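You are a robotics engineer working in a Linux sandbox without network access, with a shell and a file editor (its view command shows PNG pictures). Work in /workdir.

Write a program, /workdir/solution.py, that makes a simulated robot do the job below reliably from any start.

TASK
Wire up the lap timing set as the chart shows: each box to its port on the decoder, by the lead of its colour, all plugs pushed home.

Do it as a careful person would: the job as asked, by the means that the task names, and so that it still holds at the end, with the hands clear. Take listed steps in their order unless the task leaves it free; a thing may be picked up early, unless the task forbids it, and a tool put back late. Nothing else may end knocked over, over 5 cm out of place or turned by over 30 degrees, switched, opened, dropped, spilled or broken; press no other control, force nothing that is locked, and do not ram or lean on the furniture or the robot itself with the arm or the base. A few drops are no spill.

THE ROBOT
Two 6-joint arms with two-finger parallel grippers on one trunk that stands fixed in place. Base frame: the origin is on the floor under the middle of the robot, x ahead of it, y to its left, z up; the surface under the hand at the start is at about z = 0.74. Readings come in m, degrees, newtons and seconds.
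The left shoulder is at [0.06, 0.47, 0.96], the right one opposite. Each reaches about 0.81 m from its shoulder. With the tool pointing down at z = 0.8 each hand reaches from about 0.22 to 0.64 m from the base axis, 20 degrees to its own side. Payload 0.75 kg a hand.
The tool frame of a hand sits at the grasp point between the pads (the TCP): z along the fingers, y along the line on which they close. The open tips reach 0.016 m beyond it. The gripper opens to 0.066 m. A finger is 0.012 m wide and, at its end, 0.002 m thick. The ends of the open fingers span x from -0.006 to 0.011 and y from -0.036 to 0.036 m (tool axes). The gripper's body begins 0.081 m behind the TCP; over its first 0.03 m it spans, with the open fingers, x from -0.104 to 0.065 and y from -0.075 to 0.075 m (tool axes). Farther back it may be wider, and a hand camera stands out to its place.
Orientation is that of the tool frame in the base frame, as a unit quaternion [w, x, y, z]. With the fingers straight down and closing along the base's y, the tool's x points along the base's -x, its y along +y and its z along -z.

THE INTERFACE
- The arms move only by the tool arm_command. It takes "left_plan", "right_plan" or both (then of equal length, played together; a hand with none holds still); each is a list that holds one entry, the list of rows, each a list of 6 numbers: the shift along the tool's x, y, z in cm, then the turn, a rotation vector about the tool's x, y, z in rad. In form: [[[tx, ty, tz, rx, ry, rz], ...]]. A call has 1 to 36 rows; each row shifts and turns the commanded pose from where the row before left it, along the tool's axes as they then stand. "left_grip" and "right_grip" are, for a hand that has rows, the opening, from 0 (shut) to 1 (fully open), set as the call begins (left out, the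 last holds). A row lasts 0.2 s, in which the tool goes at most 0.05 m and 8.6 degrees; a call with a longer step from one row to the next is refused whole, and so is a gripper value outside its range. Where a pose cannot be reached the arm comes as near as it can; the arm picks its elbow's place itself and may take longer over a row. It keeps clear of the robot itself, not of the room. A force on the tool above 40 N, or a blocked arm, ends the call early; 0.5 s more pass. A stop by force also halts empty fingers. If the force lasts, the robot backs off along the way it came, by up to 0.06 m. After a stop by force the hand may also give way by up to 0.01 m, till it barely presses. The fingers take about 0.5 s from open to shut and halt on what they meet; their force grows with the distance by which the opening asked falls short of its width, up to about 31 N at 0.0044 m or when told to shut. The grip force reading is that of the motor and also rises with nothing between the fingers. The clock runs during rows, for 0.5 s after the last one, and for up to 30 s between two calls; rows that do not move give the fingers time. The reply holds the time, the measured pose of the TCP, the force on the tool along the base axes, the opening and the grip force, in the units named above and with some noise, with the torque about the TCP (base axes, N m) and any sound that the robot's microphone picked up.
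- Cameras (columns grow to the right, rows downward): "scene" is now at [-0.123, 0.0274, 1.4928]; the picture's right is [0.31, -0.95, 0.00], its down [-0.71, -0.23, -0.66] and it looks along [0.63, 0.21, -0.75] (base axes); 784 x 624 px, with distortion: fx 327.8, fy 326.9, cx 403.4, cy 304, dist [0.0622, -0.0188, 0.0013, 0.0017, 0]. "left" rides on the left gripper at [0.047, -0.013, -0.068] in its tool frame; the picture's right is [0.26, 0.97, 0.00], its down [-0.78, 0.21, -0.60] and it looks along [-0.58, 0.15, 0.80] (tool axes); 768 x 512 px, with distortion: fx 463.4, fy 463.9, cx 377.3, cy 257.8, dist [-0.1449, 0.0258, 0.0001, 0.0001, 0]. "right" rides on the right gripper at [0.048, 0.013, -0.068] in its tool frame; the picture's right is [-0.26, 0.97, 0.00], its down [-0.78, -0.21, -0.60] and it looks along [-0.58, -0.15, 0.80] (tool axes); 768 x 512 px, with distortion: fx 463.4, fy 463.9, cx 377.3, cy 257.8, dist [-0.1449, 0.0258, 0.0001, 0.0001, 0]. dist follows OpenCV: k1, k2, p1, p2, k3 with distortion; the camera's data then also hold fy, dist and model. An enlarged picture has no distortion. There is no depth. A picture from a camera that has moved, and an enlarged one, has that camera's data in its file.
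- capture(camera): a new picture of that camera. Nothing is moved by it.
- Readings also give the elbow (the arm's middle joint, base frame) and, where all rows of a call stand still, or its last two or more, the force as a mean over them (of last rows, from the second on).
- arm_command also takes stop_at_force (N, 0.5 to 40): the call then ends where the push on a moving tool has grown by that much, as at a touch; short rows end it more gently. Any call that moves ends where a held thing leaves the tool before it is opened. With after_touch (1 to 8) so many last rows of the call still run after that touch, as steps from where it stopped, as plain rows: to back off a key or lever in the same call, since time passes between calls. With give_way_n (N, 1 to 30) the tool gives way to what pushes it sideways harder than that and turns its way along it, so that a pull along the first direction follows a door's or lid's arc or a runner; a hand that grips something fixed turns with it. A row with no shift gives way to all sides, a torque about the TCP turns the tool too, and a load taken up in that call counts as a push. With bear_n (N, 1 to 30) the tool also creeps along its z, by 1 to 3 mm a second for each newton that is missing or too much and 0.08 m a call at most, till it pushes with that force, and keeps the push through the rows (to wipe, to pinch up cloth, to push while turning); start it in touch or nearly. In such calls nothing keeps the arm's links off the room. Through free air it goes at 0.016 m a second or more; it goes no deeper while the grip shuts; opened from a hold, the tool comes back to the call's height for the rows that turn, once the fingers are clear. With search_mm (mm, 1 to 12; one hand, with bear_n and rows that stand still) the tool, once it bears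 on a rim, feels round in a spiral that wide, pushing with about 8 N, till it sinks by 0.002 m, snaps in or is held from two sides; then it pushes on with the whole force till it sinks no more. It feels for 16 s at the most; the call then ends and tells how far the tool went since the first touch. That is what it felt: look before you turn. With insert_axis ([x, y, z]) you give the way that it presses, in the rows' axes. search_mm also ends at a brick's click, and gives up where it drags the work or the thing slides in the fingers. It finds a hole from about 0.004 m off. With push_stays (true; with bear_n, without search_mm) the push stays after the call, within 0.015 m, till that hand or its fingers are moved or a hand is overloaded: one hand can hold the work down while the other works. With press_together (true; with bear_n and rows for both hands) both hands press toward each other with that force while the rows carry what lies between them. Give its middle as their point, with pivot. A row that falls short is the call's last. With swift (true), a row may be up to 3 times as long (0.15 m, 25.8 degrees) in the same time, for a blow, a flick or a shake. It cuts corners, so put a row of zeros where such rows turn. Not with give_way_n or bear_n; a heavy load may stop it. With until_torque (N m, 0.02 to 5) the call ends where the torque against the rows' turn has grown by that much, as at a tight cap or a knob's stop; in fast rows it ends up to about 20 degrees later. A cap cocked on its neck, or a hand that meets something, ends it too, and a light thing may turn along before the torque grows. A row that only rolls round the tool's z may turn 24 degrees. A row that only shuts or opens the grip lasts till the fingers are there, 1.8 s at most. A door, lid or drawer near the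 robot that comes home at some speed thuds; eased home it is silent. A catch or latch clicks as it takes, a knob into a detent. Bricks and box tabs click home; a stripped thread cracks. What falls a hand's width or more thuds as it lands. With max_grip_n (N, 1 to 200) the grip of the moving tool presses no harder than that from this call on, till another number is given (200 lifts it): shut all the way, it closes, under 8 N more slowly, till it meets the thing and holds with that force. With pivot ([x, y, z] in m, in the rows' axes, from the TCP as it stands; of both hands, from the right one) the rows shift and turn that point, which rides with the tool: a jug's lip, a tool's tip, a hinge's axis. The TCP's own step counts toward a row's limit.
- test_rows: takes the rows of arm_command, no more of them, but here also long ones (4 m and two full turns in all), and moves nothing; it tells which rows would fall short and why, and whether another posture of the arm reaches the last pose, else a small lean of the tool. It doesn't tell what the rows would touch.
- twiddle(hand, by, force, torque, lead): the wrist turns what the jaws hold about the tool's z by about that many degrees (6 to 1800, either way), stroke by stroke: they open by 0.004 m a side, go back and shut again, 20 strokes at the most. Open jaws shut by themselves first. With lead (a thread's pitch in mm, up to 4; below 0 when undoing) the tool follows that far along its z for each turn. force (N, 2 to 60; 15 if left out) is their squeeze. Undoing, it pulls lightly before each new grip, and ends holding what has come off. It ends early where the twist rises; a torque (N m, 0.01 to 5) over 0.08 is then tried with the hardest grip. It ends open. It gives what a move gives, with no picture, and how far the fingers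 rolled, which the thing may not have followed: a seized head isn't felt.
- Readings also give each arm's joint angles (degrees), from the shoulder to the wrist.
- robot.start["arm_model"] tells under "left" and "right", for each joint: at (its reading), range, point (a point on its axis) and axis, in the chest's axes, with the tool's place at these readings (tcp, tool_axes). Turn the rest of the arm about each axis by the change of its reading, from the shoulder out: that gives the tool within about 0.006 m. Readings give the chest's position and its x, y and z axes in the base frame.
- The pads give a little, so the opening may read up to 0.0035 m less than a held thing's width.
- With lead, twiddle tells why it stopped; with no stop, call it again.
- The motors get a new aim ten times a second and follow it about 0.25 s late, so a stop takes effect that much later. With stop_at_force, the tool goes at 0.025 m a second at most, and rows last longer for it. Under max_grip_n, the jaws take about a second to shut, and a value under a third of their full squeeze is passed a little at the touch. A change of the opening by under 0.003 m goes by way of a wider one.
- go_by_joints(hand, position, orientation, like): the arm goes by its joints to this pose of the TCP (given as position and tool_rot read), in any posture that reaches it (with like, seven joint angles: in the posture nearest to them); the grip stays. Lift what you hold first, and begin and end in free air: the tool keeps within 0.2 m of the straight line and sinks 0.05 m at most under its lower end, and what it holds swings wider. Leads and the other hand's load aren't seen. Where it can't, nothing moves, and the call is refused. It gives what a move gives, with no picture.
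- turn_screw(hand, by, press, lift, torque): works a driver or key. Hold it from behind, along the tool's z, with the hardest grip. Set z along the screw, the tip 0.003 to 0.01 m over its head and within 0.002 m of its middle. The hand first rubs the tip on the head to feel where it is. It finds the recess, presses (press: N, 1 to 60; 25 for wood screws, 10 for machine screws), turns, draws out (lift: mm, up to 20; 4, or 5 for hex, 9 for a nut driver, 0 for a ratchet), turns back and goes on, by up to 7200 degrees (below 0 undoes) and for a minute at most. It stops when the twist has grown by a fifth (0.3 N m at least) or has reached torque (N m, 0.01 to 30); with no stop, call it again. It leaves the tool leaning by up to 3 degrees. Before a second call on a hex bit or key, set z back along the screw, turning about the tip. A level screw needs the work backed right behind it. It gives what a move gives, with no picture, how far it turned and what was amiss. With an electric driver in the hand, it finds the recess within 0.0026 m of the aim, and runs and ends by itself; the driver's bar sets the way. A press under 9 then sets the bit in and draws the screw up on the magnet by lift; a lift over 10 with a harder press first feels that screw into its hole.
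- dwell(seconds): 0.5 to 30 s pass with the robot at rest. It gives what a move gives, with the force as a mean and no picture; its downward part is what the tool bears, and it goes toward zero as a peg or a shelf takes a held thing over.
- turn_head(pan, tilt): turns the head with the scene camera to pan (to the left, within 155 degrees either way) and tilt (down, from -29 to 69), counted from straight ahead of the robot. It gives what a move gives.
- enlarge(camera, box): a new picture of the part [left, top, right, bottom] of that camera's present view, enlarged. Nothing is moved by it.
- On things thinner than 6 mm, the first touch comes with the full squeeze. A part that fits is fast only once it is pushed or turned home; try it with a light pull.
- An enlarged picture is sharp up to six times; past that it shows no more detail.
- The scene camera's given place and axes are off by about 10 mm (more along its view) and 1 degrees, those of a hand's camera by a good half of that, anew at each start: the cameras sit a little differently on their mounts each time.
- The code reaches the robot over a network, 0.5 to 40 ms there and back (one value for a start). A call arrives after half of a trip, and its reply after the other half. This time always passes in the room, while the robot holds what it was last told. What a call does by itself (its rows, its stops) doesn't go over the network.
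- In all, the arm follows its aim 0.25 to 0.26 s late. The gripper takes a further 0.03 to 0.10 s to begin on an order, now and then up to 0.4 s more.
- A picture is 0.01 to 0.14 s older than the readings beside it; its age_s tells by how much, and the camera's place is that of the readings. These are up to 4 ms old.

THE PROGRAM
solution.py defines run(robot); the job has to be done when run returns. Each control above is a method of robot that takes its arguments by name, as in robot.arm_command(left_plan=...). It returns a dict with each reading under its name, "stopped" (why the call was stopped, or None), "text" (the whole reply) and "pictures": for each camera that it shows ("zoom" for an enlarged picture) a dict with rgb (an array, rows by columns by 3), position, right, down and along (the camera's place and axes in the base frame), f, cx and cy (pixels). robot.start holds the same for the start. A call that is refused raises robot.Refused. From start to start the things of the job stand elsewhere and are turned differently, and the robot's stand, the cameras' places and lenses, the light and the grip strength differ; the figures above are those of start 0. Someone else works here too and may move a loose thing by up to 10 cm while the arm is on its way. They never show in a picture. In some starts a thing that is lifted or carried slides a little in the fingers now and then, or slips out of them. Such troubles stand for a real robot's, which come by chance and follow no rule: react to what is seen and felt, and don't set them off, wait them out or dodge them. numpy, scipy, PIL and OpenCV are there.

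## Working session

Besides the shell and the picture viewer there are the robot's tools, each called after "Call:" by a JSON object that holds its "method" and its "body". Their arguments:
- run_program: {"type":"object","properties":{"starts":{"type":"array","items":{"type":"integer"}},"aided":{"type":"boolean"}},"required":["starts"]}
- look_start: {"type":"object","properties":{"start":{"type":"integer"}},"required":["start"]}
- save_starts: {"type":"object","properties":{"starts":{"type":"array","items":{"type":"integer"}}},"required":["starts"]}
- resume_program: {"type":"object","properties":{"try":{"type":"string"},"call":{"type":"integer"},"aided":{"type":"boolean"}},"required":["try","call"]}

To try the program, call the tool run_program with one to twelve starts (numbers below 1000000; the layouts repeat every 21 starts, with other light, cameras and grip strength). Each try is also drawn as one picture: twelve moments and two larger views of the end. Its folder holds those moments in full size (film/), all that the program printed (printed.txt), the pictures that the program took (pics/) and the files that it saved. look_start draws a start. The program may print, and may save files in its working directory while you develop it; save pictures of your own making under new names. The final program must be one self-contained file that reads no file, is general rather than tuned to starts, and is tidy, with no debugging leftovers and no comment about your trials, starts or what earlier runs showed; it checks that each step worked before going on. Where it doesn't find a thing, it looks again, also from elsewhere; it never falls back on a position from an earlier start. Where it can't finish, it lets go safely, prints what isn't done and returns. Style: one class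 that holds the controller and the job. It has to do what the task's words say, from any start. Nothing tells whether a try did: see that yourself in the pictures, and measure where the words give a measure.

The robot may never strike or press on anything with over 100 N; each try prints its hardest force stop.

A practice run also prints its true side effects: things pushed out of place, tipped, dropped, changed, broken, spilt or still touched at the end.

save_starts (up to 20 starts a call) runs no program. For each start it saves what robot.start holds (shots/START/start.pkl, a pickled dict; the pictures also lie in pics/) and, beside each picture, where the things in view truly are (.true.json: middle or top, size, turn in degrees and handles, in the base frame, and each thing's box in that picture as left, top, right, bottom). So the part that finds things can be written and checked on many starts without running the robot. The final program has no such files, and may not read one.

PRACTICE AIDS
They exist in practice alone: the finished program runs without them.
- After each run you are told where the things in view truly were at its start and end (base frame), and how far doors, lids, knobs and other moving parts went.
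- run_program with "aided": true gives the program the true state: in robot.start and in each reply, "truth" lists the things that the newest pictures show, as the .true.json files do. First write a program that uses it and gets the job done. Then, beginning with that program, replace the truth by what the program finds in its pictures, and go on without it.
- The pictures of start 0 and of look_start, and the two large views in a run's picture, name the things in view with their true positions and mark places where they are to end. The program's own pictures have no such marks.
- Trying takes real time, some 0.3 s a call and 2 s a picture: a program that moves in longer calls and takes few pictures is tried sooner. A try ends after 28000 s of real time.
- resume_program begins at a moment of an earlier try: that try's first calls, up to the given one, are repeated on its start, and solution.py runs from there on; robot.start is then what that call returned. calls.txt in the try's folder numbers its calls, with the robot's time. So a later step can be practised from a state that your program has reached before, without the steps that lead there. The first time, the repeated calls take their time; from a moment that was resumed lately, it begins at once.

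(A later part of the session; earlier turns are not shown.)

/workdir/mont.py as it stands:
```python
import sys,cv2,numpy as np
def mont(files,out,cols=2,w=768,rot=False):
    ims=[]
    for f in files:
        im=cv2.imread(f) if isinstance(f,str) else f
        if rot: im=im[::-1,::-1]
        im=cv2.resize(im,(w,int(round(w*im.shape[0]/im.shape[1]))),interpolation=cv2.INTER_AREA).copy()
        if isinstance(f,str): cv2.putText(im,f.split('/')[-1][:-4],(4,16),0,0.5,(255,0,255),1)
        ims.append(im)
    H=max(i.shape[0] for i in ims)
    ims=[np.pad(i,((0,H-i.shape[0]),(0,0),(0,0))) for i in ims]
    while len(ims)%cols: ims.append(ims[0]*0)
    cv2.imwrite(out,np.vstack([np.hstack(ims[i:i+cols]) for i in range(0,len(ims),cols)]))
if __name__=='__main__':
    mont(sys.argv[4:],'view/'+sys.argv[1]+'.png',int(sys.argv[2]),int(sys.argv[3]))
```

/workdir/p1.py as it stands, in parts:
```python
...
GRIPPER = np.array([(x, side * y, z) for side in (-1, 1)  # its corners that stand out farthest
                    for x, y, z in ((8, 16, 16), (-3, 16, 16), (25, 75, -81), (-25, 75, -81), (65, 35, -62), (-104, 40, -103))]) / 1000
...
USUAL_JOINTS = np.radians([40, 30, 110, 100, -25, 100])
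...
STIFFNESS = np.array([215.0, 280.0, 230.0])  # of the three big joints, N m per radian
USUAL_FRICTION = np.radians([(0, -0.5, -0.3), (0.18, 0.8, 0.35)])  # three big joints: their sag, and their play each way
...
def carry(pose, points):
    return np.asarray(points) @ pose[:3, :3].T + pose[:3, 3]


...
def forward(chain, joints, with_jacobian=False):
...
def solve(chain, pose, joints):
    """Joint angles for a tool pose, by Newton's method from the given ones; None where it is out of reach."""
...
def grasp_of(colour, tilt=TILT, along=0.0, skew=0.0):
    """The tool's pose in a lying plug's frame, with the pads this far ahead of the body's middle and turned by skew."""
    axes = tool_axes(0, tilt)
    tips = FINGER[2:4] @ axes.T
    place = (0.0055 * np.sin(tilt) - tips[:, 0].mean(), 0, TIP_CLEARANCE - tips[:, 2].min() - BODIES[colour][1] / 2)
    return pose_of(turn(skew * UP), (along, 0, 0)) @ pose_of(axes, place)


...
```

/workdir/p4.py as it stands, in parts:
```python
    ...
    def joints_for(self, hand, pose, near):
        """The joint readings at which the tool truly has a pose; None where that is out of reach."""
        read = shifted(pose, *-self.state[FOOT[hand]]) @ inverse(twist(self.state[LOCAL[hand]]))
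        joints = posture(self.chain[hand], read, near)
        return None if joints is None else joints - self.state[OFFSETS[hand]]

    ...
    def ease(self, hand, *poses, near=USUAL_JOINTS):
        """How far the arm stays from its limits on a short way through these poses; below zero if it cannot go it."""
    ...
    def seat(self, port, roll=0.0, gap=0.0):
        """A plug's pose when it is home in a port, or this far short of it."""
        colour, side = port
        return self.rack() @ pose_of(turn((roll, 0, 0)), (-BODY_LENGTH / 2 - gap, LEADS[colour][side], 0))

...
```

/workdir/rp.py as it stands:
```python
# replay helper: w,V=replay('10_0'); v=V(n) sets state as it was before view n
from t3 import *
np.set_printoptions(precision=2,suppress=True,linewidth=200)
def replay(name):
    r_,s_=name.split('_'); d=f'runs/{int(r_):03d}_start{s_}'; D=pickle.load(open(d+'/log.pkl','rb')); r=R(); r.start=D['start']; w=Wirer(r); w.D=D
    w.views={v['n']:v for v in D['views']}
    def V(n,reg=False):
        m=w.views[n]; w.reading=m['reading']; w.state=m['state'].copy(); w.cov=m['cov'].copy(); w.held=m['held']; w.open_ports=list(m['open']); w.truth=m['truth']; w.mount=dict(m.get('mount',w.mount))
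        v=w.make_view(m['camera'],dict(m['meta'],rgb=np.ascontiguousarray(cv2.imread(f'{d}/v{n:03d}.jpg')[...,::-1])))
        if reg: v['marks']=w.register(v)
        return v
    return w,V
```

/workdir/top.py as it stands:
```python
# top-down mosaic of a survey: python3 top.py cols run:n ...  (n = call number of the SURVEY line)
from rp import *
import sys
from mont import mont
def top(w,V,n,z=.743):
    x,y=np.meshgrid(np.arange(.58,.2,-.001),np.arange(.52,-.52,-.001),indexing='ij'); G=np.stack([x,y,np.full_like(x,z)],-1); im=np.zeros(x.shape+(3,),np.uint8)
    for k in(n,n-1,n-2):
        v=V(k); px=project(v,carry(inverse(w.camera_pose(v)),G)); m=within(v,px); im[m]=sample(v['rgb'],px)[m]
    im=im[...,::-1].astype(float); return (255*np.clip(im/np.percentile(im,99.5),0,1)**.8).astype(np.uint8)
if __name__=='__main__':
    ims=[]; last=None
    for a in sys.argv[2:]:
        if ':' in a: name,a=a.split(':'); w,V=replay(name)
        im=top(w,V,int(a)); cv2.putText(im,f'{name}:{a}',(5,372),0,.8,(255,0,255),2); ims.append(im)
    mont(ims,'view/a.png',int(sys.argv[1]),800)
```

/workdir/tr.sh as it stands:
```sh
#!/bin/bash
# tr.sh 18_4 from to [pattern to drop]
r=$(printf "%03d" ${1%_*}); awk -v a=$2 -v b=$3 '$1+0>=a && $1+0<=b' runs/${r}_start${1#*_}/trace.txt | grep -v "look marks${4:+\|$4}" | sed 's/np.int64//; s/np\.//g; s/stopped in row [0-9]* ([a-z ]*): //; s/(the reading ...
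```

```bash
cd /workdir && for i in 2 3 4 5 6 7 8 9; do grep SURVEY runs/018_start$i/trace.txt | head -1 | cut -c1-260; done; python3 top.py 2 18_2:44 18_3:46 18_4:44 18_5:44 18_6:44 18_7:46 18_8:42 18_9:42
```

```text
44 SURVEY [33, 11, 16] r(474,416,-20|1.5) r(446,359,-24|1.4) y(374,226,12|1.4) y(387,164,12|1.4) w(457,77,12|1.4) w(472,15,16|1.4) b(438,-113,28|1.3) b(472,-167,28|1.3) g(399,-289,20|1.4) g(425,-347,16|1.4)
46 SURVEY [34, 11, 17] r(430,381,-24|1.5) r(399,326,-24|1.4) y(379,269,8|1.4) y(385,206,8|1.4) w(383,54,28|1.4) w(410,-3,24|1.4) b(400,-88,-28|1.4) b(367,-142,-28|1.3) g(426,-306,-8|1.4) g(414,-369,-8|1.4)
44 SURVEY [32, 11, 17] r(425,374,-8|1.5) r(408,311,-12|1.4) y(401,236,-20|1.4) y(374,177,-20|1.4) w(448,103,-32|1.4) w(414,49,-28|1.4) b(388,-36,0|1.4) b(391,-100,0|1.4) g(388,-267,16|1.4) g(407,-328,12|1.4)
44 SURVEY [34, 11, 17] r(449,264,4|1.4) r(454,200,4|1.4) y(415,126,24|1.4) y(436,70,24|1.4) w(439,19,0|1.4) w(430,-40,-8|1.4) b(433,-201,-28|1.3) b(399,-255,-32|1.4) g(343,-355,24|1.4) g(372,-411,20|1.4)
44 SURVEY [35, 11, 16] r(434,381,-12|1.5) r(414,321,-16|1.4) y(421,222,12|1.4) y(435,163,4|1.4) w(457,102,-24|1.4) w(408,43,-28|1.4) b(465,-28,0|1.4) b(458,-92,-4|1.4) g(453,-185,16|1.4) g(475,-245,16|1.4)
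46 SURVEY [31, 11, 17] r(484,295,-28|1.5) r(448,242,-32|1.5) y(438,118,20|1.4) y(454,57,8|1.4) w(479,3,4|1.4) w(486,-59,8|1.4) b(438,-168,12|1.3) b(457,-228,12|1.4) g(475,-416,-32|1.4) g(438,-468,-36|1.4)
42 SURVEY [32, 11, 16] r(422,406,16|1.4) r(441,345,16|1.4) y(360,203,8|1.4) y(364,135,4|1.4) w(377,54,-4|1.4) w(378,-8,-4|1.3) b(400,-121,24|1.3) b(428,-178,20|1.4) g(398,-284,0|1.4) g(402,-342,-4|1.4)
42 SURVEY [34, 11, 17] r(415,338,-4|1.5) r(402,274,-8|1.4) y(358,206,-24|1.4) y(326,154,-28|1.4) w(403,-38,-8|1.4) w(395,-102,-8|1.4) b(397,-183,0|1.4) b(389,-247,-8|1.4) g(400,-321,16|1.4) g(423,-380,16|1.5)
```

View /workdir/view/a.png

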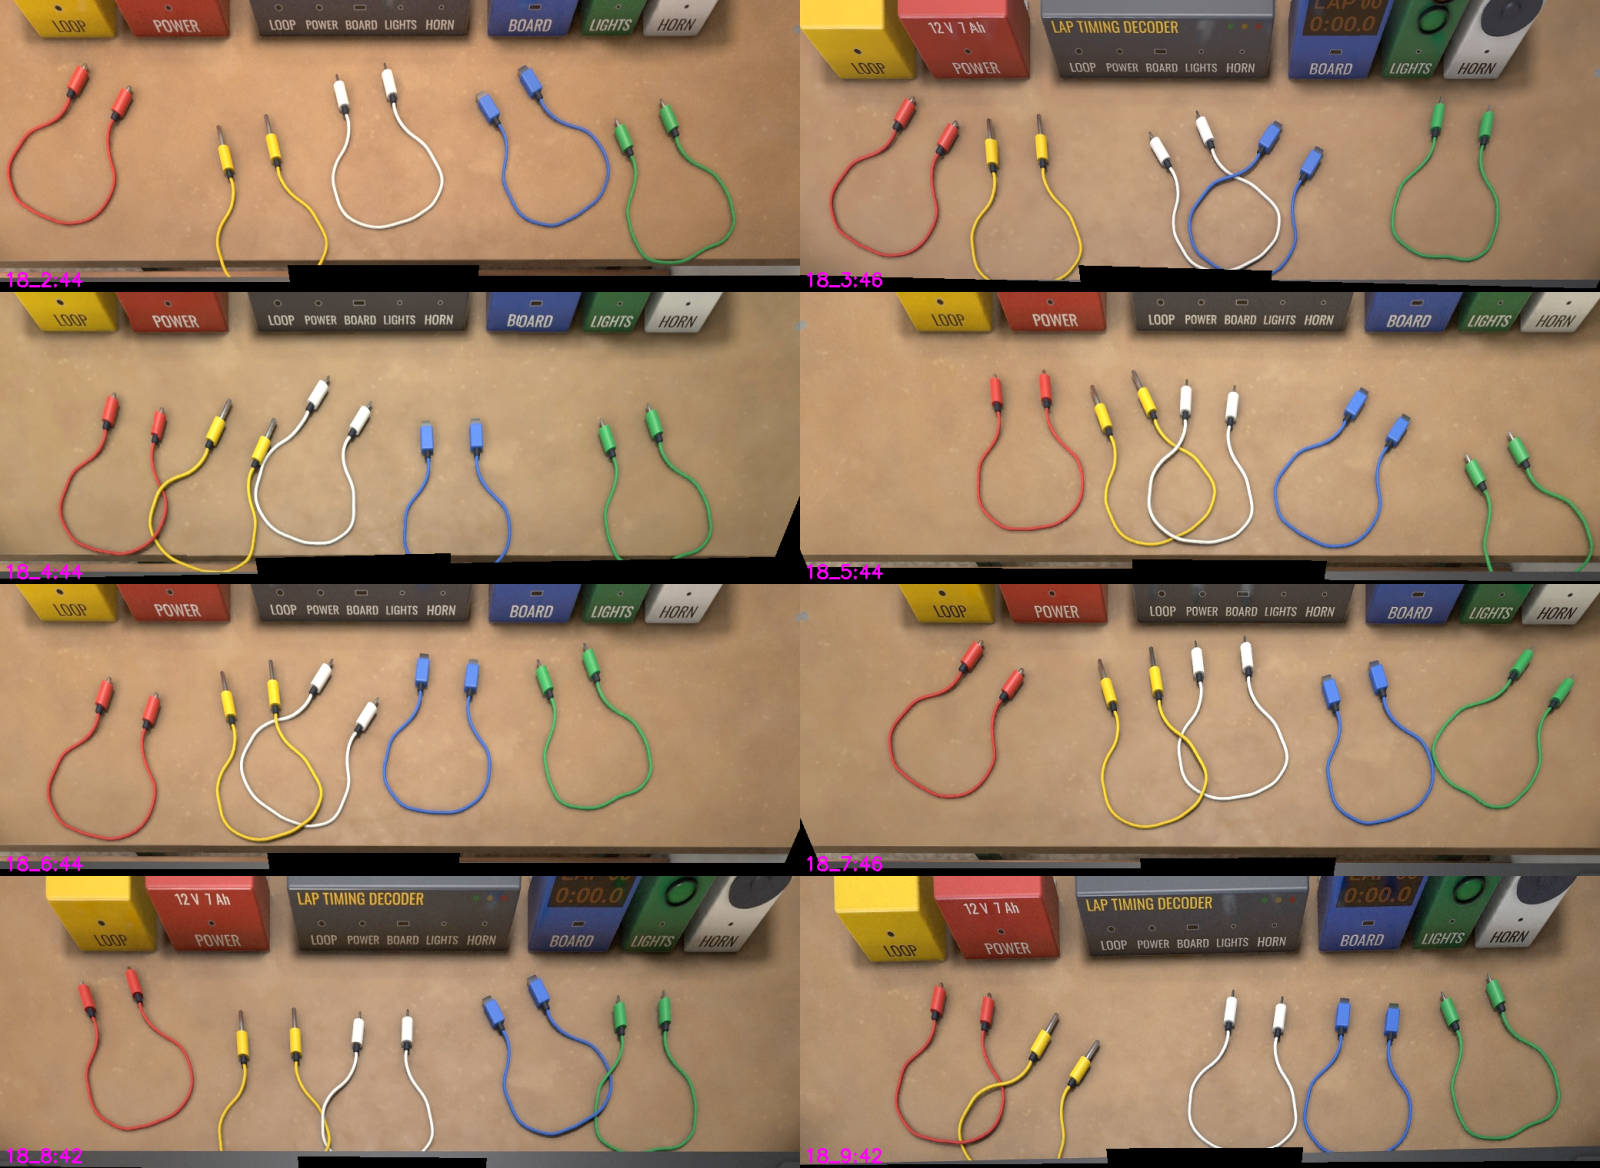

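```bash
cd /workdir && python3 top.py 2 18_6:73 108 145 175 206 236 300 353
```

```text
(no output)
```

View /workdir/view/a.png

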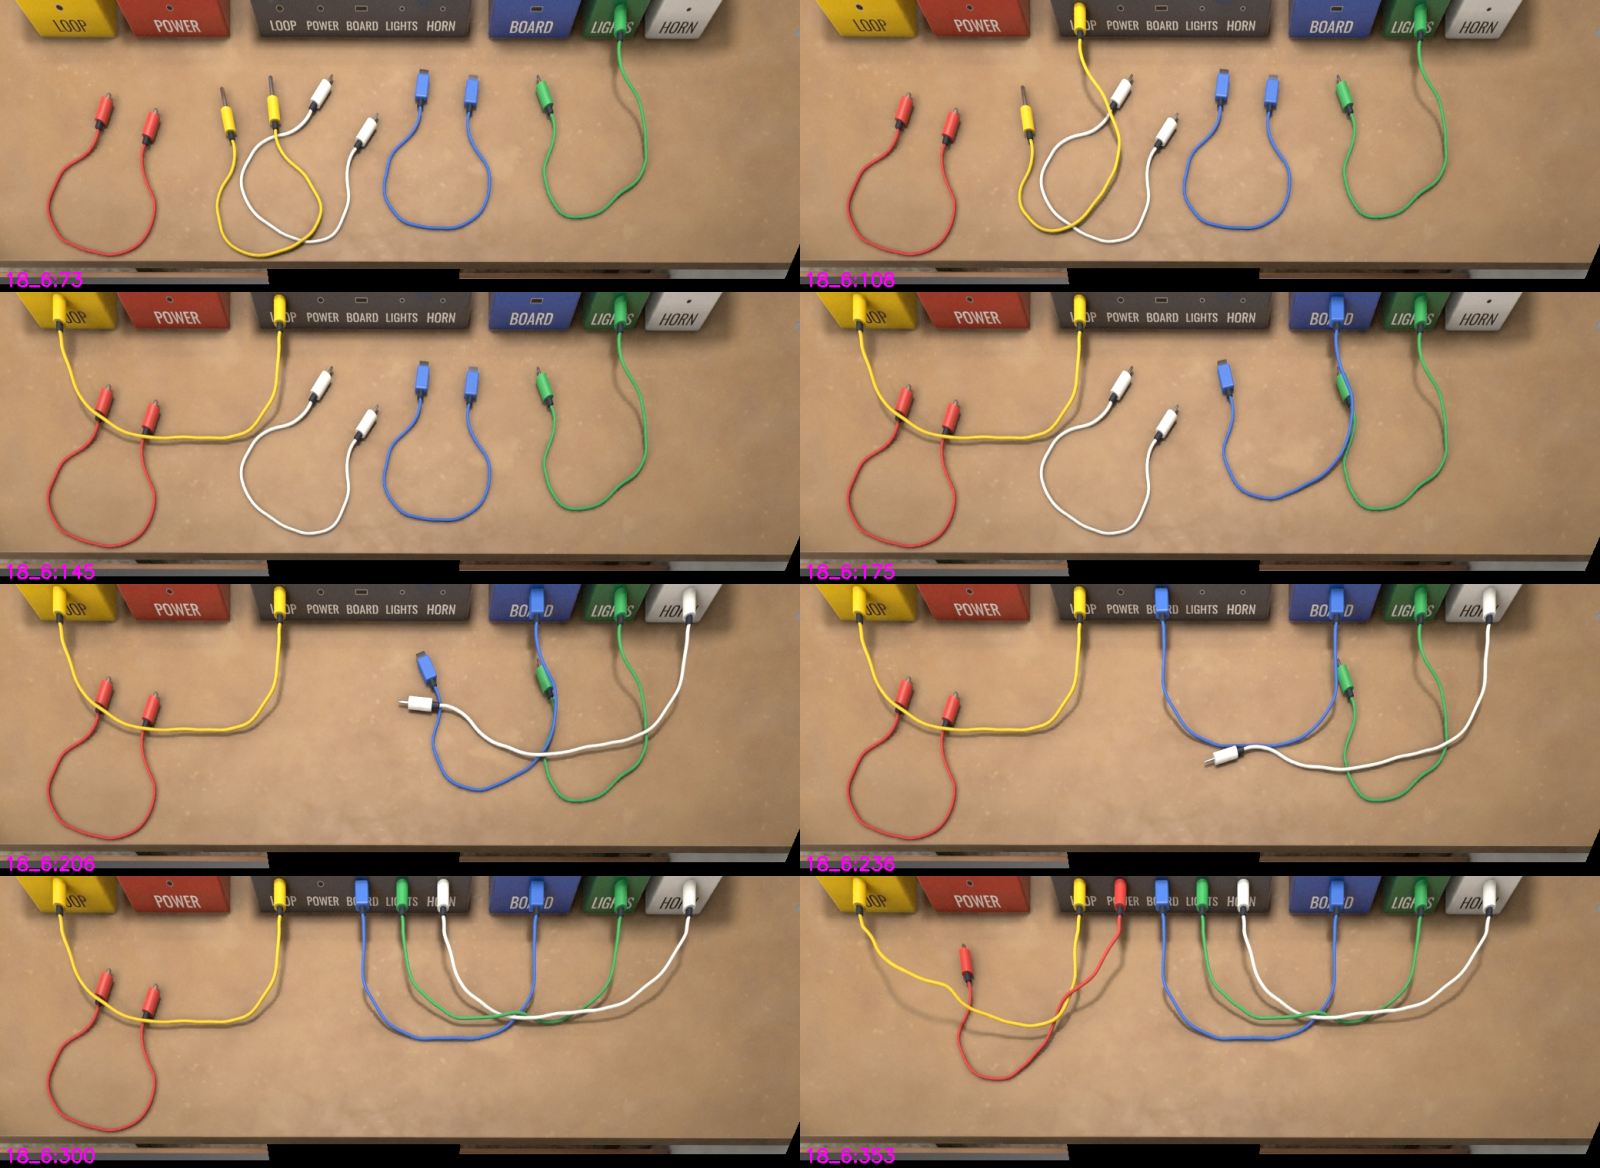

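```bash
cd /workdir && ./tr.sh 18_4 625 672 | head -70; ./tr.sh 18_5 238 290 | grep -v drive | head -50
```

```text
625 SURVEY [16, 5, 6] g(472,-37,36|1.4)
625 JOB ('green', 'decoder') right [472. -37.4] 36
626 drive r [468 -33 846] err [ 1. -6.2 -11.2] rot 1.6 q [ 49 36 90 149 -15 42] F [-9.4, -10.8, 5.9] 
627 spot [470.8 -38. 745.4] yaw 40 pitch -0 TRUTH err [-0.6 -2.8 -1.6] yaw 40 tilt 90
628 drive r [464 -32 794] err [ 0.9 -0.6 0.5] rot 0.2 q [ 51 42 90 127 -13 67] F [-6.3, -8.9, 8.8] 
629 spot [470.7 -38. 745.1] yaw 39 pitch 1 TRUTH err [-0.8 -2.8 -1.9] yaw 40 tilt 90
630 drive r [464 -32 772] err [ 4. 1.9 11.6] rot 1.1 q [ 51 44 89 120 -12 74] F [-8.0, -11.9, 17.5] 
631 drive r [464 -30 774] err [3.3 0.6 6.8] rot 1.0 q [ 51 44 89 118 -12 76] F [-3.9, -4.7, 11.8] 
632 drive r [463 -31 773] err [-4. 0.4 -8.7] rot 1.0 q [ 51 45 90 119 -11 76] F [0.5, 2.7, 4.6] 
633 drive r [463 -32 758] err [-1.9 0.2 -2.6] rot 0.4 q [ 51 47 89 113 -10 82] F [-5.7, -3.8, 8.3] 
634 drive r [463 -32 758] err [-1.7 0.2 -2.3] rot 0.4 q [ 51 47 89 114 -10 80] F [-1.5, 1.3, -4.3] 
635 drive r [463 -32 758] err [ 0.2 -0.1 -1. ] rot 0.3 q [ 51 47 89 111 -10 84] F [1.3, 3.3, -5.4] 
636 grip 0.0 0.0124
637 drive r [467 -34 848] err [-0. -3.4 -7.2] rot 0.9 q [ 50 36 90 143 -18 51] F [0.4, 0.1, -8.6] 
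638 held  (True_, False) [-0. -0. -1.3] [-0.9 0. 0. ] gap 0.0124 TRUTH err [-0.4 -2.9 -1.3] yaw 30 tilt 87
639 drive r [469 9 807] err [-0.1 -1.1 1.4] rot 0.4 q [ 59 53 63 134 -48 86] F [-11.7, -16.9, 5.0] 
640 held  (True_, False) [-0. -0. 0.1] [ 0. -0. 0.] gap 0.0124 TRUTH err [-0. -3.4 -0.3] yaw 0 tilt 88
641 drive r [485 8 796] err [ 0.4 -1.2 0.6] rot 0.6 q [ 58 56 59 134 -47 85] F [-12.5, -19.6, 5.3] 
642 drive r [488 7 795] err [ 0.5 1. -0.1] rot 0.7 q [ 57 57 58 135 -47 84] F [-14.6, -19.4, 5.3] 
643 drive r [491 7 795] err [1.4 1.9 1.1] rot 0.7 q [ 57 57 57 135 -47 83] F [-11.9, -20.9, 4.1] 
644 press [ 0. -1.2 0.3] (3, 0, 0) -> [ 1. -1.1 0.9] F [-12.9, -17.3, 4.3]
645 press [2. 0.1 0.3] (6, 1.8, 0) -> [3.8 0.1 1.1] F [-18.0, -23.6, 4.1]
645 FEEL h 0.3 roll 0 1.0
646 press [4.8 0.1 1.1] (9, 0, 0) -> [ 7.1 -0. 0.9] F [-16.6, -14.6, 3.4]
647 press [ 8.1 -0. 0.9] ((9), 0, 0) -> [8.4 0.2 1.1] F [-22.8, -23.3, 4.8]
648 press [9.4 0.2 1.1] ((9), 0, 0) -> [8.9 0.3 1. ] F [-24.2, -24.5, 4.5]
649 press [9.9 0.3 1. ] ((12), 0, 0) -> [9.3 0.3 0.8] F [-24.0, -24.3, 5.7]
650 TROUBLE the force on the tool passed its limit at 40 N 
650 press [10.3 0.3 0.8] ((15), 0, 0) -> [ 9.8 -0.2 0.9] F [5.2, 9.1, 0.4]
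651 press [10.8 -0.2 0.9] ((15), 0, 0) -> [ 9.8 -0.1 0.7] F [-6.0, 4.6, -12.5]
652 TROUBLE the force on the tool passed its limit at 40 N 
652 press [10.8 -0.1 0.7] ((18), 0, 0) -> [10. -0.2 0.9] F [0.4, -0.5, -0.1]
653 press [11. -0.2 0.9] ((21), 0, 0) -> [10.3 0.1 0.6] F [-3.3, 17.0, -12.7]
654 TROUBLE the force on the tool passed its limit at 40 N 
654 press [11.3 0.1 0.6] ((24), 0, 0) -> [12. -0.2 0.8] F [8.4, 13.8, 0.4]
655 press [12. -0.2 0.8] (0, 0, 0) -> [11.8 -0.1 0.9] F [9.5, 11.6, -10.1]
655 PUSH False [11.8 -0.1 0.9]
656 press [ 9.3 -0.1 0.9] ((-6), 0, 0) -> [11.6 -0.2 1.2] F [18.7, 21.1, -12.9]
657 press [ 9.1 -0.2 1.2] ((-6), 0, 0) -> [11.6 -0.2 1.3] F [24.0, 24.3, -13.4]
658 press [ 9.1 -0.2 1.3] ((-6), 0, 0) -> [11.6 -0.3 1.3] F [24.7, 25.9, -14.8]
659 press [ 9.1 -0.3 1.3] ((-6), 0, 0) -> [11.5 -0.2 1.3] F [23.8, 24.8, -14.3]
660 press [ 9. -0.2 1.3] ((-6), 0, 0) -> [11.5 -0.3 1.3] F [23.3, 25.0, -15.1]
661 TROUBLE the force on the tool passed its limit at 40 N 
661 press [ 9. -0.3 1.3] ((-6), 0, 0) -> [11.6 -0.1 1.3] F [7.8, 12.5, -1.0]
662 press [ 9.1 -0.1 1.3] ((-6), 0, 0) -> [11.4 -0. 1.9] F [1.0, -11.9, -14.5]
663 press [ 8.9 -0. 1.9] ((-6), 0, 0) -> [11.3 -0.1 2. ] F [18.1, 15.1, -14.7]
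664 press [ 8.8 -0.1 2. ] ((-6), 0, 0) -> [11.2 -0.1 2.1] F [25.7, 25.1, -16.0]
665 press [ 8.7 -0.1 2.1] ((-6), 0, 0) -> [11.2 -0.1 2.1] F [25.2, 23.0, -16.2]
666 TROUBLE the force on the tool passed its limit at 40 N 
666 press [ 8.7 -0.1 2.1] ((-6), 0, 0) -> [11.3 0.1 2. ] F [8.0, 11.3, -1.1]
667 press [8.8 0.1 2. ] ((-6), 0, 0) -> [10.9 -0.5 2.7] F [-6.3, -25.1, -10.1]
668 press [ 8.4 -0.5 2.7] ((-6), 0, 0) -> [10.8 -0.6 2.6] F [23.3, 21.5, -16.8]
669 press [ 8.3 -0.6 2.6] ((-6), 0, 0) -> [10.7 -0.6 2.6] F [22.3, 20.1, -17.7]
670 press [ 8.2 -0.6 2.6] ((-6), 0, 0) -> [10.7 -0.7 2.7] F [22.0, 19.7, -17.5]
671 press [ 8.2 -0.7 2.7] ((-6), 0, 0) -> [10.6 -0.6 2.8] F [23.8, 22.4, -16.7]
672 press [ 8.1 -0.6 2.8] ((-6), 0, 0) -> [10.6 -0.6 2.8] F [22.5, 20.4, -16.3]
238 SURVEY [24, 8, 7] r(450,265,12|1.4) r(455,201,4|1.4) w(397,-131,84|1.3) b(435,-203,-8|1.3)
238 JOB ('white', 'decoder') right [ 397. -131.9] 84
240 spot [ 395.9 -131. 746.6] yaw 81 pitch -6 TRUTH err [ 1.2 1. -2.6] yaw 84 tilt 83
242 spot [ 395.8 -131.6 747.7] yaw 82 pitch -7 TRUTH err [ 1.1 0.4 -1.6] yaw 84 tilt 83
246 grip 0.0 0.0126
248 held  (True_, False) [-0. 0. -1.4] [ 1.4 0.5 -0.6] gap 0.0126 TRUTH err [ 0.8 2. -2.7] yaw 85 tilt 82
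250 held  (True_, False) [0. 0. 0.1] [ 0.7 0.3 -1.1] gap 0.0126 TRUTH err [ 2.9 0.4 -3. ] yaw 4 tilt 82
254 press [ 0. -1.2 0.3] (3, 0, 0) -> [ 2.7 -0.4 2.4] F [-10.7, -10.8, 5.2]
255 press [3.7 0.8 0.3] (6, 1.8, 0) -> [ 5.4 0.2 -0. ] F [-13.1, -11.6, 3.8]
255 FEEL h 0.3 roll 0 2.7
256 press [ 6.4 0.2 -0. ] (9, 0, 0) -> [7.1 0.4 0.1] F [-17.4, -11.2, 4.8]
257 press [8.1 0.4 0.1] ((9), 0, 0) -> [ 9.6 0.4 -0.1] F [-17.8, -13.2, 4.1]
258 press [10.6 0.4 -0.1] ((9), 0, 0) -> [ 9.9 0.7 -0.2] F [-23.8, -15.8, 7.8]
259 press [10.9 0.7 -0.2] ((12), 0, 0) -> [10.5 1.3 -0.6] F [-29.8, -19.3, 9.6]
260 press [11.5 1.3 -0.6] ((12), 0, 0) -> [11. 1.1 -0.5] F [-31.6, -20.7, 9.3]
261 TROUBLE the force on the tool passed its limit at 40 N 
261 press [12. 1.1 -0.5] ((12), 0, 0) -> [11.2 1.1 -0.8] F [-1.6, -0.1, 1.9]
262 press [12.2 1.1 -0.8] ((15), 0, 0) -> [11.2 1.1 -0.9] F [-9.4, 4.3, -10.0]
263 TROUBLE the force on the tool passed its limit at 40 N 
263 press [12.2 1.1 -0.9] ((18), 0, 0) -> [11.8 1. -0.8] F [-0.5, -1.2, 2.0]
264 press [12.8 1. -0.8] ((18), 0, 0) -> [11.7 1. -1. ] F [-10.5, 6.6, -6.9]
265 TROUBLE the force on the tool passed its limit at 40 N 
265 press [12.7 1. -1. ] ((21), 0, 0) -> [12.3 0.9 -0.5] F [-0.7, -1.1, 1.5]
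266 press [12.3 0.9 -0.5] (0, 0, 0) -> [11.8 1.3 -0.6] F [9.8, 11.3, -11.5]
266 PUSH False [11.8 1.3 -0.6]
267 press [ 9.3 1.3 -0.6] ((-6), 0, 0) -> [11.6 1.2 -0.4] F [19.0, 12.2, -15.1]
268 press [ 9.1 1.2 -0.4] ((-6), 0, 0) -> [ 9.5 0.7 -0.4] F [17.0, 11.9, -12.7]
269 press [ 7. 0.7 -0.4] ((-6), 0, 0) -> [ 4. 1.6 -0.3] F [9.6, 9.2, -10.2]
270 press [ 1.5 1.6 -0.3] ((0), 0, 0) -> [2.8 3.6 5.9] F [8.0, 8.6, -9.2]
271 press [0.3 3.6 5.9] ((0), 0, 0) -> [ 2.8 6.5 12.3] F [0.1, -2.7, -9.0]
272 press [ 0.3 6.5 12.3] ((0), 0, 0) -> [ 3. 10.1 18.9] F [-2.1, -1.8, -9.5]
273 press [ 0.5 10.1 18.9] ((0), 0, 0) -> [ 2.9 13.7 25.8] F [-0.8, -2.7, -8.6]
274 press [ 0.4 13.7 25.8] ((0), 0, 0) -> [ 2.6 16.2 32.9] F [0.1, -1.5, -7.6]
275 press [ 0.1 16.2 32.9] ((0), 0, 0) -> [ 1.6 17.7 39.8] F [0.1, -2.0, -8.7]
276 press [-0.9 17.7 39.8] ((0), 0, 0) -> [ 2.2 19.4 47.7] F [0.0, -2.8, -7.7]
277 press [-0.3 19.4 47.7] ((0), 0, 0) -> [ 1.8 20.6 55.3] F [0.2, -1.8, -9.3]
278 press [-0.7 20.6 55.3] ((0), 0, 0) -> [ 2. 21.5 62.8] F [-0.4, -2.5, -8.4]
279 press [-0.5 21.5 62.8] ((0), 0, 0) -> [ 1.5 23.5 70.1] F [-0.5, -2.0, -9.6]
280 press [-1. 23.5 70.1] ((0), 0, 0) -> [ 0.7 25.8 76.4] F [-0.1, -1.1, -8.0]
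281 press [-1.8 25.8 76.4] ((0), 0, 0) -> [-0.7 27.9 83.2] F [0.7, -1.1, -8.7]
283 held  (True_, False) [ 0. -0. -0.9] [-0.9 -0.2 0. ] gap 0.0125 TRUTH err [ 2.3 2. -2.4] yaw 3 tilt 84
287 press [ 0. -1.2 0.3] (3, 0, 0) -> [ 2. -2.3 1.2] F [-9.3, -8.1, 5.3]
288 press [ 3. -1.1 0.3] (6, 1.8, 0) -> [3.8 0.6 0.8] F [-13.0, -9.0, 6.2]
288 FEEL h 0.3 roll 0 2.0
289 press [4.8 0.6 0.8] (9, 0, 0) -> [6.4 0.7 0.3] F [-16.1, -10.5, 5.1]
290 press [7.4 0.7 0.3] ((9), 0, 0) -> [8.8 0.7 0.2] F [-17.1, -12.9, 3.5]
```

```bash
cd /workdir && cat > k9.py <<'E'
import re,glob,numpy as np
rows=[]
for f in sorted(glob.glob('runs/01[68]_start*/trace.txt')):
    job=None; seq=[]; F0=None
    for l in open(f):
        l=l.replace('np.int64','').replace('np.float64','')
        if ' JOB ' in l: job=re.findall(r"'(\w+)'",l)+[l.split(') ')[1].split()[0]]
        if 'INSPECT' in l: job=None
        if 'drive' in l and ' q [' in l:
            q=[int(x) for x in l.split(' q [')[1].split(']')[0].split()]; F0=eval(l.split(' F ')[1].split(']')[0]+']')
        if 'FEEL' in l: seq=[]; stop=0; Ff=F0; qq=q; touch=l.split()[-1]; snap=None
        if 'TROUBLE' in l: stop=1
        if 'heard' in l and 'snap' in l and job: snap=len(seq)
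        if ' press ' in l and job:
            tip=[float(x) for x in l.split('-> [')[1].split(']')[0].split()]; F=eval(l.split(' F ')[1]); f_=float(re.findall(r'\] \(\(?(-?[\d.]+)',l)[0]); seq.append((tip,F,f_))
        if 'PUSH' in l and job and seq:
            k=snap if snap is not None else len(seq)-1; s=seq[:k+1]; m=max(s,key=lambda e:np.linalg.norm(e[1]))
            rows.append((job[0],job[1][0],job[2][0],qq[2],int(np.linalg.norm(Ff)),'ok' if 'True' in l else '--',stop,int(s[-1][2]),int(np.linalg.norm(m[1])),int(Ff[0]-m[1][0]),touch,s[-1][0][0],f[5:8]+'_'+f.split('start')[1][0]+':'+l.split()[0]))
for r in sorted(rows,key=lambda r:(r[0],r[1],r[2],r[3])):
    if r[1]=='d' and r[0]!='yellow': print(*r)
for c in ('yellow','red','blue','green','white'):
    R=[r for r in rows if r[0]==c and r[1]=='b' and r[5]=='ok']; print(c,'box q3',[r[3] for r in R],'cmd',[r[7] for r in R],'dFx',[r[9] for r in R],'max',[r[8] for r in R])
R=[r for r in rows if r[0]=='yellow' and r[1]=='d']; print([r[3:10] for r in R])
E
python3 k9.py
```

```text
blue d l 72 15 ok 0 12 34 16 0.6 9.1 018_6:229
blue d l 74 16 ok 0 15 26 12 0.0 8.0 018_2:311
blue d l 75 16 ok 0 12 29 13 0.1 7.8 018_4:471
blue d l 76 16 ok 0 15 32 15 -0.3 8.0 016_0:425
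blue d r 46 20 -- 0 0 30 3 0.1 -0.1 018_3:463
blue d r 46 20 -- 1 0 37 18 1.3 7.0 018_3:478
blue d r 47 24 -- 0 0 29 -15 1.2 0.9 018_3:501
blue d r 47 23 ok 0 15 38 13 1.0 9.1 018_3:663
blue d r 66 2 ok 1 12 33 23 0.2 8.9 018_9:130
blue d r 67 20 -- 0 0 30 13 0.6 7.6 018_8:324
blue d r 68 20 ok 0 15 32 13 0.4 8.5 018_8:344
blue d r 71 14 ok 0 12 34 17 1.0 9.0 018_7:262
blue d r 79 18 ok 0 21 26 13 1.3 9.6 016_1:194
green d r 57 24 -- 1 0 34 12 1.0 11.8 018_4:655
green d r 57 24 -- 1 0 39 18 0.7 8.9 018_4:715
green d r 58 24 -- 1 0 35 12 0.5 12.1 018_4:563
green d r 59 10 ok 0 18 33 21 0.5 14.0 018_2:428
green d r 59 25 -- 1 0 35 13 0.2 9.4 018_4:740
green d r 59 16 -- 1 0 35 16 0.6 10.4 018_4:770
green d r 59 26 -- 0 0 37 14 0.2 0.3 018_4:797
green d r 59 24 -- 1 0 36 12 0.6 10.1 018_4:836
green d r 59 20 ok 1 9 37 14 1.3 14.4 018_6:293
green d r 60 24 ok 1 9 30 7 0.9 13.7 016_0:205
green d r 61 20 -- 1 0 35 33 1.9 10.8 018_4:876
green d r 61 23 -- 1 0 35 11 1.8 13.1 018_4:897
green d r 69 15 ok 1 24 38 20 -0.1 13.8 018_3:418
green d r 83 14 ok 0 15 27 27 0.4 13.2 018_9:344
green d r 84 16 ok 0 12 28 13 0.9 13.3 018_8:164
green d r 88 15 ok 0 9 30 14 2.0 15.8 018_5:159
green d r 89 16 ok 0 9 28 12 1.3 14.7 018_7:140
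green d r 91 14 ok 0 9 29 14 1.2 13.3 016_1:360
red d l 59 22 ok 0 18 30 10 1.1 9.2 016_1:138
red d l 66 21 ok 0 12 31 9 0.9 8.9 018_5:369
red d l 66 19 ok 0 9 31 10 1.1 10.0 018_7:329
red d l 82 15 ok 0 12 30 12 1.5 9.1 018_8:227
red d l 85 14 ok 0 15 26 12 1.2 10.4 018_9:67
red d l 87 15 ok 0 9 27 12 1.0 9.3 016_0:244
red d l 87 15 ok 0 12 27 13 1.1 9.1 018_2:188
red d l 87 12 ok 0 12 27 14 1.1 10.4 018_2:500
red d l 88 16 ok 0 12 27 11 1.4 10.1 018_4:352
red d l 89 12 ok 0 12 26 13 1.4 9.1 018_6:325
red d l 96 16 ok 0 12 24 10 2.6 10.4 018_3:246
white d r 62 24 ok 1 18 39 13 1.3 14.1 018_4:523
white d r 75 20 ok 0 12 28 10 0.3 12.7 016_0:175
white d r 75 17 ok 0 12 32 15 1.0 14.2 018_6:261
white d r 77 16 ok 0 9 32 14 1.3 15.2 018_2:156
white d r 85 15 ok 0 15 18 5 0.2 13.4 018_3:378
white d r 95 16 ok 0 12 27 12 0.3 13.4 018_9:310
white d r 99 14 -- 1 0 38 22 2.7 11.8 018_5:266
white d r 99 14 ok 0 15 35 20 2.3 15.1 018_5:321
white d r 99 13 ok 0 21 39 24 2.2 15.4 018_8:473
white d r 100 13 -- 0 0 37 22 2.0 12.7 018_5:298
white d r 100 14 ok 0 15 31 18 2.4 14.6 018_7:299
white d r 102 14 ok 0 12 26 13 1.3 13.7 016_1:330
white d r 103 17 -- 1 0 36 22 0.1 1.9 018_8:425
yellow box q3 [133, 129, 133, 143, 134, 127, 133, 127, 141, 146] cmd [21, 9, 12, 9, 9, 9, 9, 12, 9, 9] dFx [38, 13, 16, 19, 19, 13, 14, 10, 18, 18] max [37, 24, 26, 31, 31, 28, 24, 21, 29, 28]
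red box q3 [119, 106, 120, 129, 108, 104, 119, 104, 121, 124] cmd [9, 12, 9, 9, 9, 12, 9, 18, 9, 9] dFx [13, 12, 11, 8, 10, 10, 10, 13, 11, 10] max [26, 24, 23, 22, 25, 24, 21, 25, 22, 20]
blue box q3 [100, 119, 100, 111, 100, 116, 100, 117, 120, 118] cmd [18, 9, 12, 9, 12, 9, 12, 9, 9, 9] dFx [13, 14, 14, 16, 11, 13, 15, 11, 18, 12] max [27, 26, 26, 29, 25, 26, 30, 24, 32, 24]
green box q3 [118, 131, 118, 127, 118, 129, 119, 129, 135, 132] cmd [9, 12, 9, 9, 9, 9, 9, 9, 9, 9] dFx [10, 22, 9, 14, 10, 13, 9, 14, 10, 12] max [24, 34, 20, 22, 24, 23, 22, 26, 22, 23]
white box q3 [127, 135, 127, 138, 128, 133, 127, 133, 139, 139] cmd [9, 9, 9, 12, 9, 12, 9, 9, 9, 12] dFx [15, 11, 12, 18, 14, 15, 14, 12, 17, 20] max [29, 23, 23, 28, 27, 27, 25, 24, 28, 32]
[(101, 13, 'ok', 0, 15, 25, 12), (80, 12, 'ok', 0, 12, 32, 18), (102, 12, 'ok', 0, 12, 27, 13), (109, 9, '--', 0, 0, 29, 19), (109, 14, '--', 0, 0, 36, 23), (110, 15, 'ok', 0, 15, 30, 15), (102, 15, 'ok', 0, 12, 30, 14), (78, 18, 'ok', 0, 12, 31, 11), (102, 12, 'ok', 0, 12, 25, 12), (77, 17, 'ok', 0, 12, 29, 12), (98, 13, 'ok', 0, 15, 31, 17), (101, 12, 'ok', 0, 12, 29, 15)]
```

```bash
cd /workdir && cat > k10.py <<'E'
from rp import *
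exec(open('p1.py').read()+open('p3.py').read()+open('p4.py').read())
import rp; rp.Wirer=Wirer
w,V=replay('18_4'); V(640)
print(w.state[:4])
for hand,port in (('right',('green','decoder')),('left',('green','decoder')),('right',('white','decoder')),('left',('red','decoder'))):
  for tilt in (40,46):
    out=[]
    for roll in (-40,-30,-20,-10,0,10,20,30,40):
        g=grasp_of(port[0],np.radians(tilt)); T=w.seat(port,np.radians(roll))@g; q=w.joints_for(hand,T,USUAL_JOINTS)
        if q is None: out.append('x'); continue
        J=forward(w.chain[hand],q,True)[1]; dq=np.linalg.solve(J,[0,0,0,1,0,0]); tau=np.r_[USUAL_FRICTION[1]*STIFFNESS,0,0,0]*np.sign(dq)
        F=np.linalg.solve(J.T,tau)[3:]
        out.append('%d:q3=%d F=%d/%d e%.2f z%d'%(roll,np.degrees(q[2]),np.linalg.norm(F),np.linalg.norm(F+(15,0,0)),w.ease(hand,T,w.seat(port,np.radians(roll),.04)@g),carry(T,GRIPPER[4:6].tolist()+GRIPPER[10:].tolist()+GRIPPER[2:4].tolist()+GRIPPER[8:10].tolist())[:,2].min()*1000-740))
    print(hand,port[0],tilt,' | '.join(out))
# wrist deflection in presses
L=w.D['log']; ch=w.chain['right']
import dev
E
sed -i '/^import dev/d' k10.py; cat >> k10.py <<'E'
for e in L:
    if 643<=e['n']<=655:
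        r=e['rep']; print(e['n'],np.array(r['right_joint angles'])[ch['turning']],r['right_wrist_force'],r['right_wrist_torque'],np.degrees(Rotation.from_quat(r['right_tool_rot'],scalar_first=True).as_rotvec()))
E
python3 k10.py
```

```text
[ 0.53  0.05  0.78 -0.01]
right green 40 x | x | x | -10:q3=34 F=55/64 e0.02 z57 | 0:q3=50 F=33/43 e0.17 z64 | 10:q3=61 F=26/37 e0.26 z57 | 20:q3=70 F=23/34 e0.32 z49 | 30:q3=77 F=21/33 e0.33 z41 | 40:q3=82 F=20/32 e-0.32 z34
right green 46 x | x | -20:q3=18 F=172/180 e-0.15 z34 | -10:q3=42 F=41/51 e0.06 z41 | 0:q3=54 F=30/40 e0.17 z48 | 10:q3=64 F=25/36 e0.25 z41 | 20:q3=72 F=22/33 e0.30 z34 | 30:q3=78 F=21/32 e0.31 z27 | 40:q3=83 F=20/31 e-0.28 z21
left green 40 -40:q3=84 F=20/31 e-0.26 z34 | -30:q3=78 F=21/32 e0.36 z41 | -20:q3=71 F=23/34 e0.33 z49 | -10:q3=63 F=26/37 e0.27 z57 | 0:q3=52 F=32/42 e0.18 z64 | 10:q3=36 F=50/60 e0.04 z57 | x | x | x
left green 46 -40:q3=84 F=20/31 e-0.22 z21 | -30:q3=79 F=21/32 e0.34 z27 | -20:q3=73 F=22/33 e0.31 z34 | -10:q3=65 F=25/35 e0.26 z41 | 0:q3=56 F=29/39 e0.19 z48 | 10:q3=44 F=39/49 e0.08 z41 | 20:q3=22 F=110/118 e-0.12 z34 | x | x
right white 40 x | -30:q3=31 F=63/72 e-0.04 z41 | -20:q3=47 F=35/45 e0.13 z49 | -10:q3=59 F=27/38 e0.24 z57 | 0:q3=69 F=23/35 e0.32 z64 | 10:q3=77 F=21/33 e0.39 z57 | 20:q3=83 F=20/32 e0.43 z49 | 30:q3=89 F=19/31 e0.14 z41 | 40:q3=93 F=18/30 e-1.00 z34
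right white 46 -40:q3=24 F=95/103 e-0.14 z21 | -30:q3=42 F=41/50 e0.04 z27 | -20:q3=54 F=30/40 e0.16 z34 | -10:q3=64 F=25/36 e0.25 z41 | 0:q3=72 F=22/33 e0.32 z48 | 10:q3=79 F=21/32 e0.38 z41 | 20:q3=85 F=19/31 e0.41 z34 | 30:q3=90 F=19/30 e0.01 z27 | 40:q3=94 F=18/30 e-1.00 z21
left red 40 -40:q3=104 F=17/29 e-0.32 z34 | -30:q3=100 F=18/30 e-0.20 z41 | -20:q3=96 F=18/30 e0.40 z49 | -10:q3=90 F=19/31 e0.50 z57 | 0:q3=84 F=20/31 e0.45 z64 | 10:q3=76 F=21/33 e0.38 z57 | 20:q3=68 F=24/35 e0.30 z49 | 30:q3=59 F=27/38 e0.20 z41 | 40:q3=49 F=34/44 e0.08 z34
left red 46 -40:q3=105 F=17/29 e-1.00 z21 | -30:q3=101 F=18/29 e-0.20 z27 | -20:q3=97 F=18/30 e0.35 z34 | -10:q3=92 F=18/30 e0.48 z41 | 0:q3=86 F=19/31 e0.44 z48 | 10:q3=80 F=20/32 e0.38 z41 | 20:q3=73 F=22/33 e0.31 z34 | 30:q3=65 F=25/35 e0.23 z27 | 40:q3=57 F=28/39 e0.13 z21
643 [ 57.1  57.3  57.3 135.3 -47.4  83.3] [-11.9, -20.9, 4.1] [0.17, -0.08, 0.19] [-165.65    0.35  -61.1 ]
644 [ 56.7  57.7  56.3 135.9 -47.7  82.4] [-12.9, -17.3, 4.3] [0.16, 0.0, 0.17] [-165.76    0.71  -61.14]
645 [ 56.6  58.4  54.6 136.6 -48.4  81.8] [-18.0, -23.6, 4.1] [0.18, -0.11, 0.18] [-165.81    1.24  -60.99]
646 [ 56.3  58.8  54.  136.7 -48.2  81.4] [-16.6, -14.6, 3.4] [-0.27, 0.1, -0.11] [-165.65    1.41  -61.1 ]
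647 [ 56.2  58.9  53.7 136.9 -48.2  81.1] [-22.8, -23.3, 4.8] [0.11, -0.09, 0.15] [-165.54    1.24  -61.06]
648 [ 56.1  59.   53.4 137.1 -48.4  80.7] [-24.2, -24.5, 4.5] [0.17, -0.12, 0.11] [-165.71    1.06  -60.95]
649 [ 56.   59.2  53.  137.8 -48.6  80.3] [-24.0, -24.3, 5.7] [0.16, -0.15, 0.12] [-165.79    1.59  -60.38]
650 [ 55.9  59.4  52.3 138.1 -49.1  80.5] [5.2, 9.1, 0.4] [0.16, -0.12, -0.04] [-165.91    2.47  -60.01]
651 [ 55.9  59.3  52.6 138.  -48.8  80.2] [-6.0, 4.6, -12.5] [0.15, 0.1, 0.23] [-165.86    1.76  -60.17]
652 [ 55.8  59.4  51.9 139.1 -49.3  79.9] [0.4, -0.5, -0.1] [0.27, -0.11, 0.12] [-165.93    3.    -59.25]
653 [ 55.9  59.4  52.3 138.3 -48.9  80.5] [-3.3, 17.0, -12.7] [-0.07, 0.12, 0.03] [-165.69    2.82  -59.93]
654 [ 55.6  59.5  51.9 139.1 -48.9  80.1] [8.4, 13.8, 0.4] [-0.2, -0.03, -0.24] [-165.55    3.34  -59.29]
655 [ 55.8  59.5  52.2 138.1 -48.9  79.8] [9.5, 11.6, -10.1] [0.14, 0.44, -0.02] [-165.78    1.77  -60.38]
```

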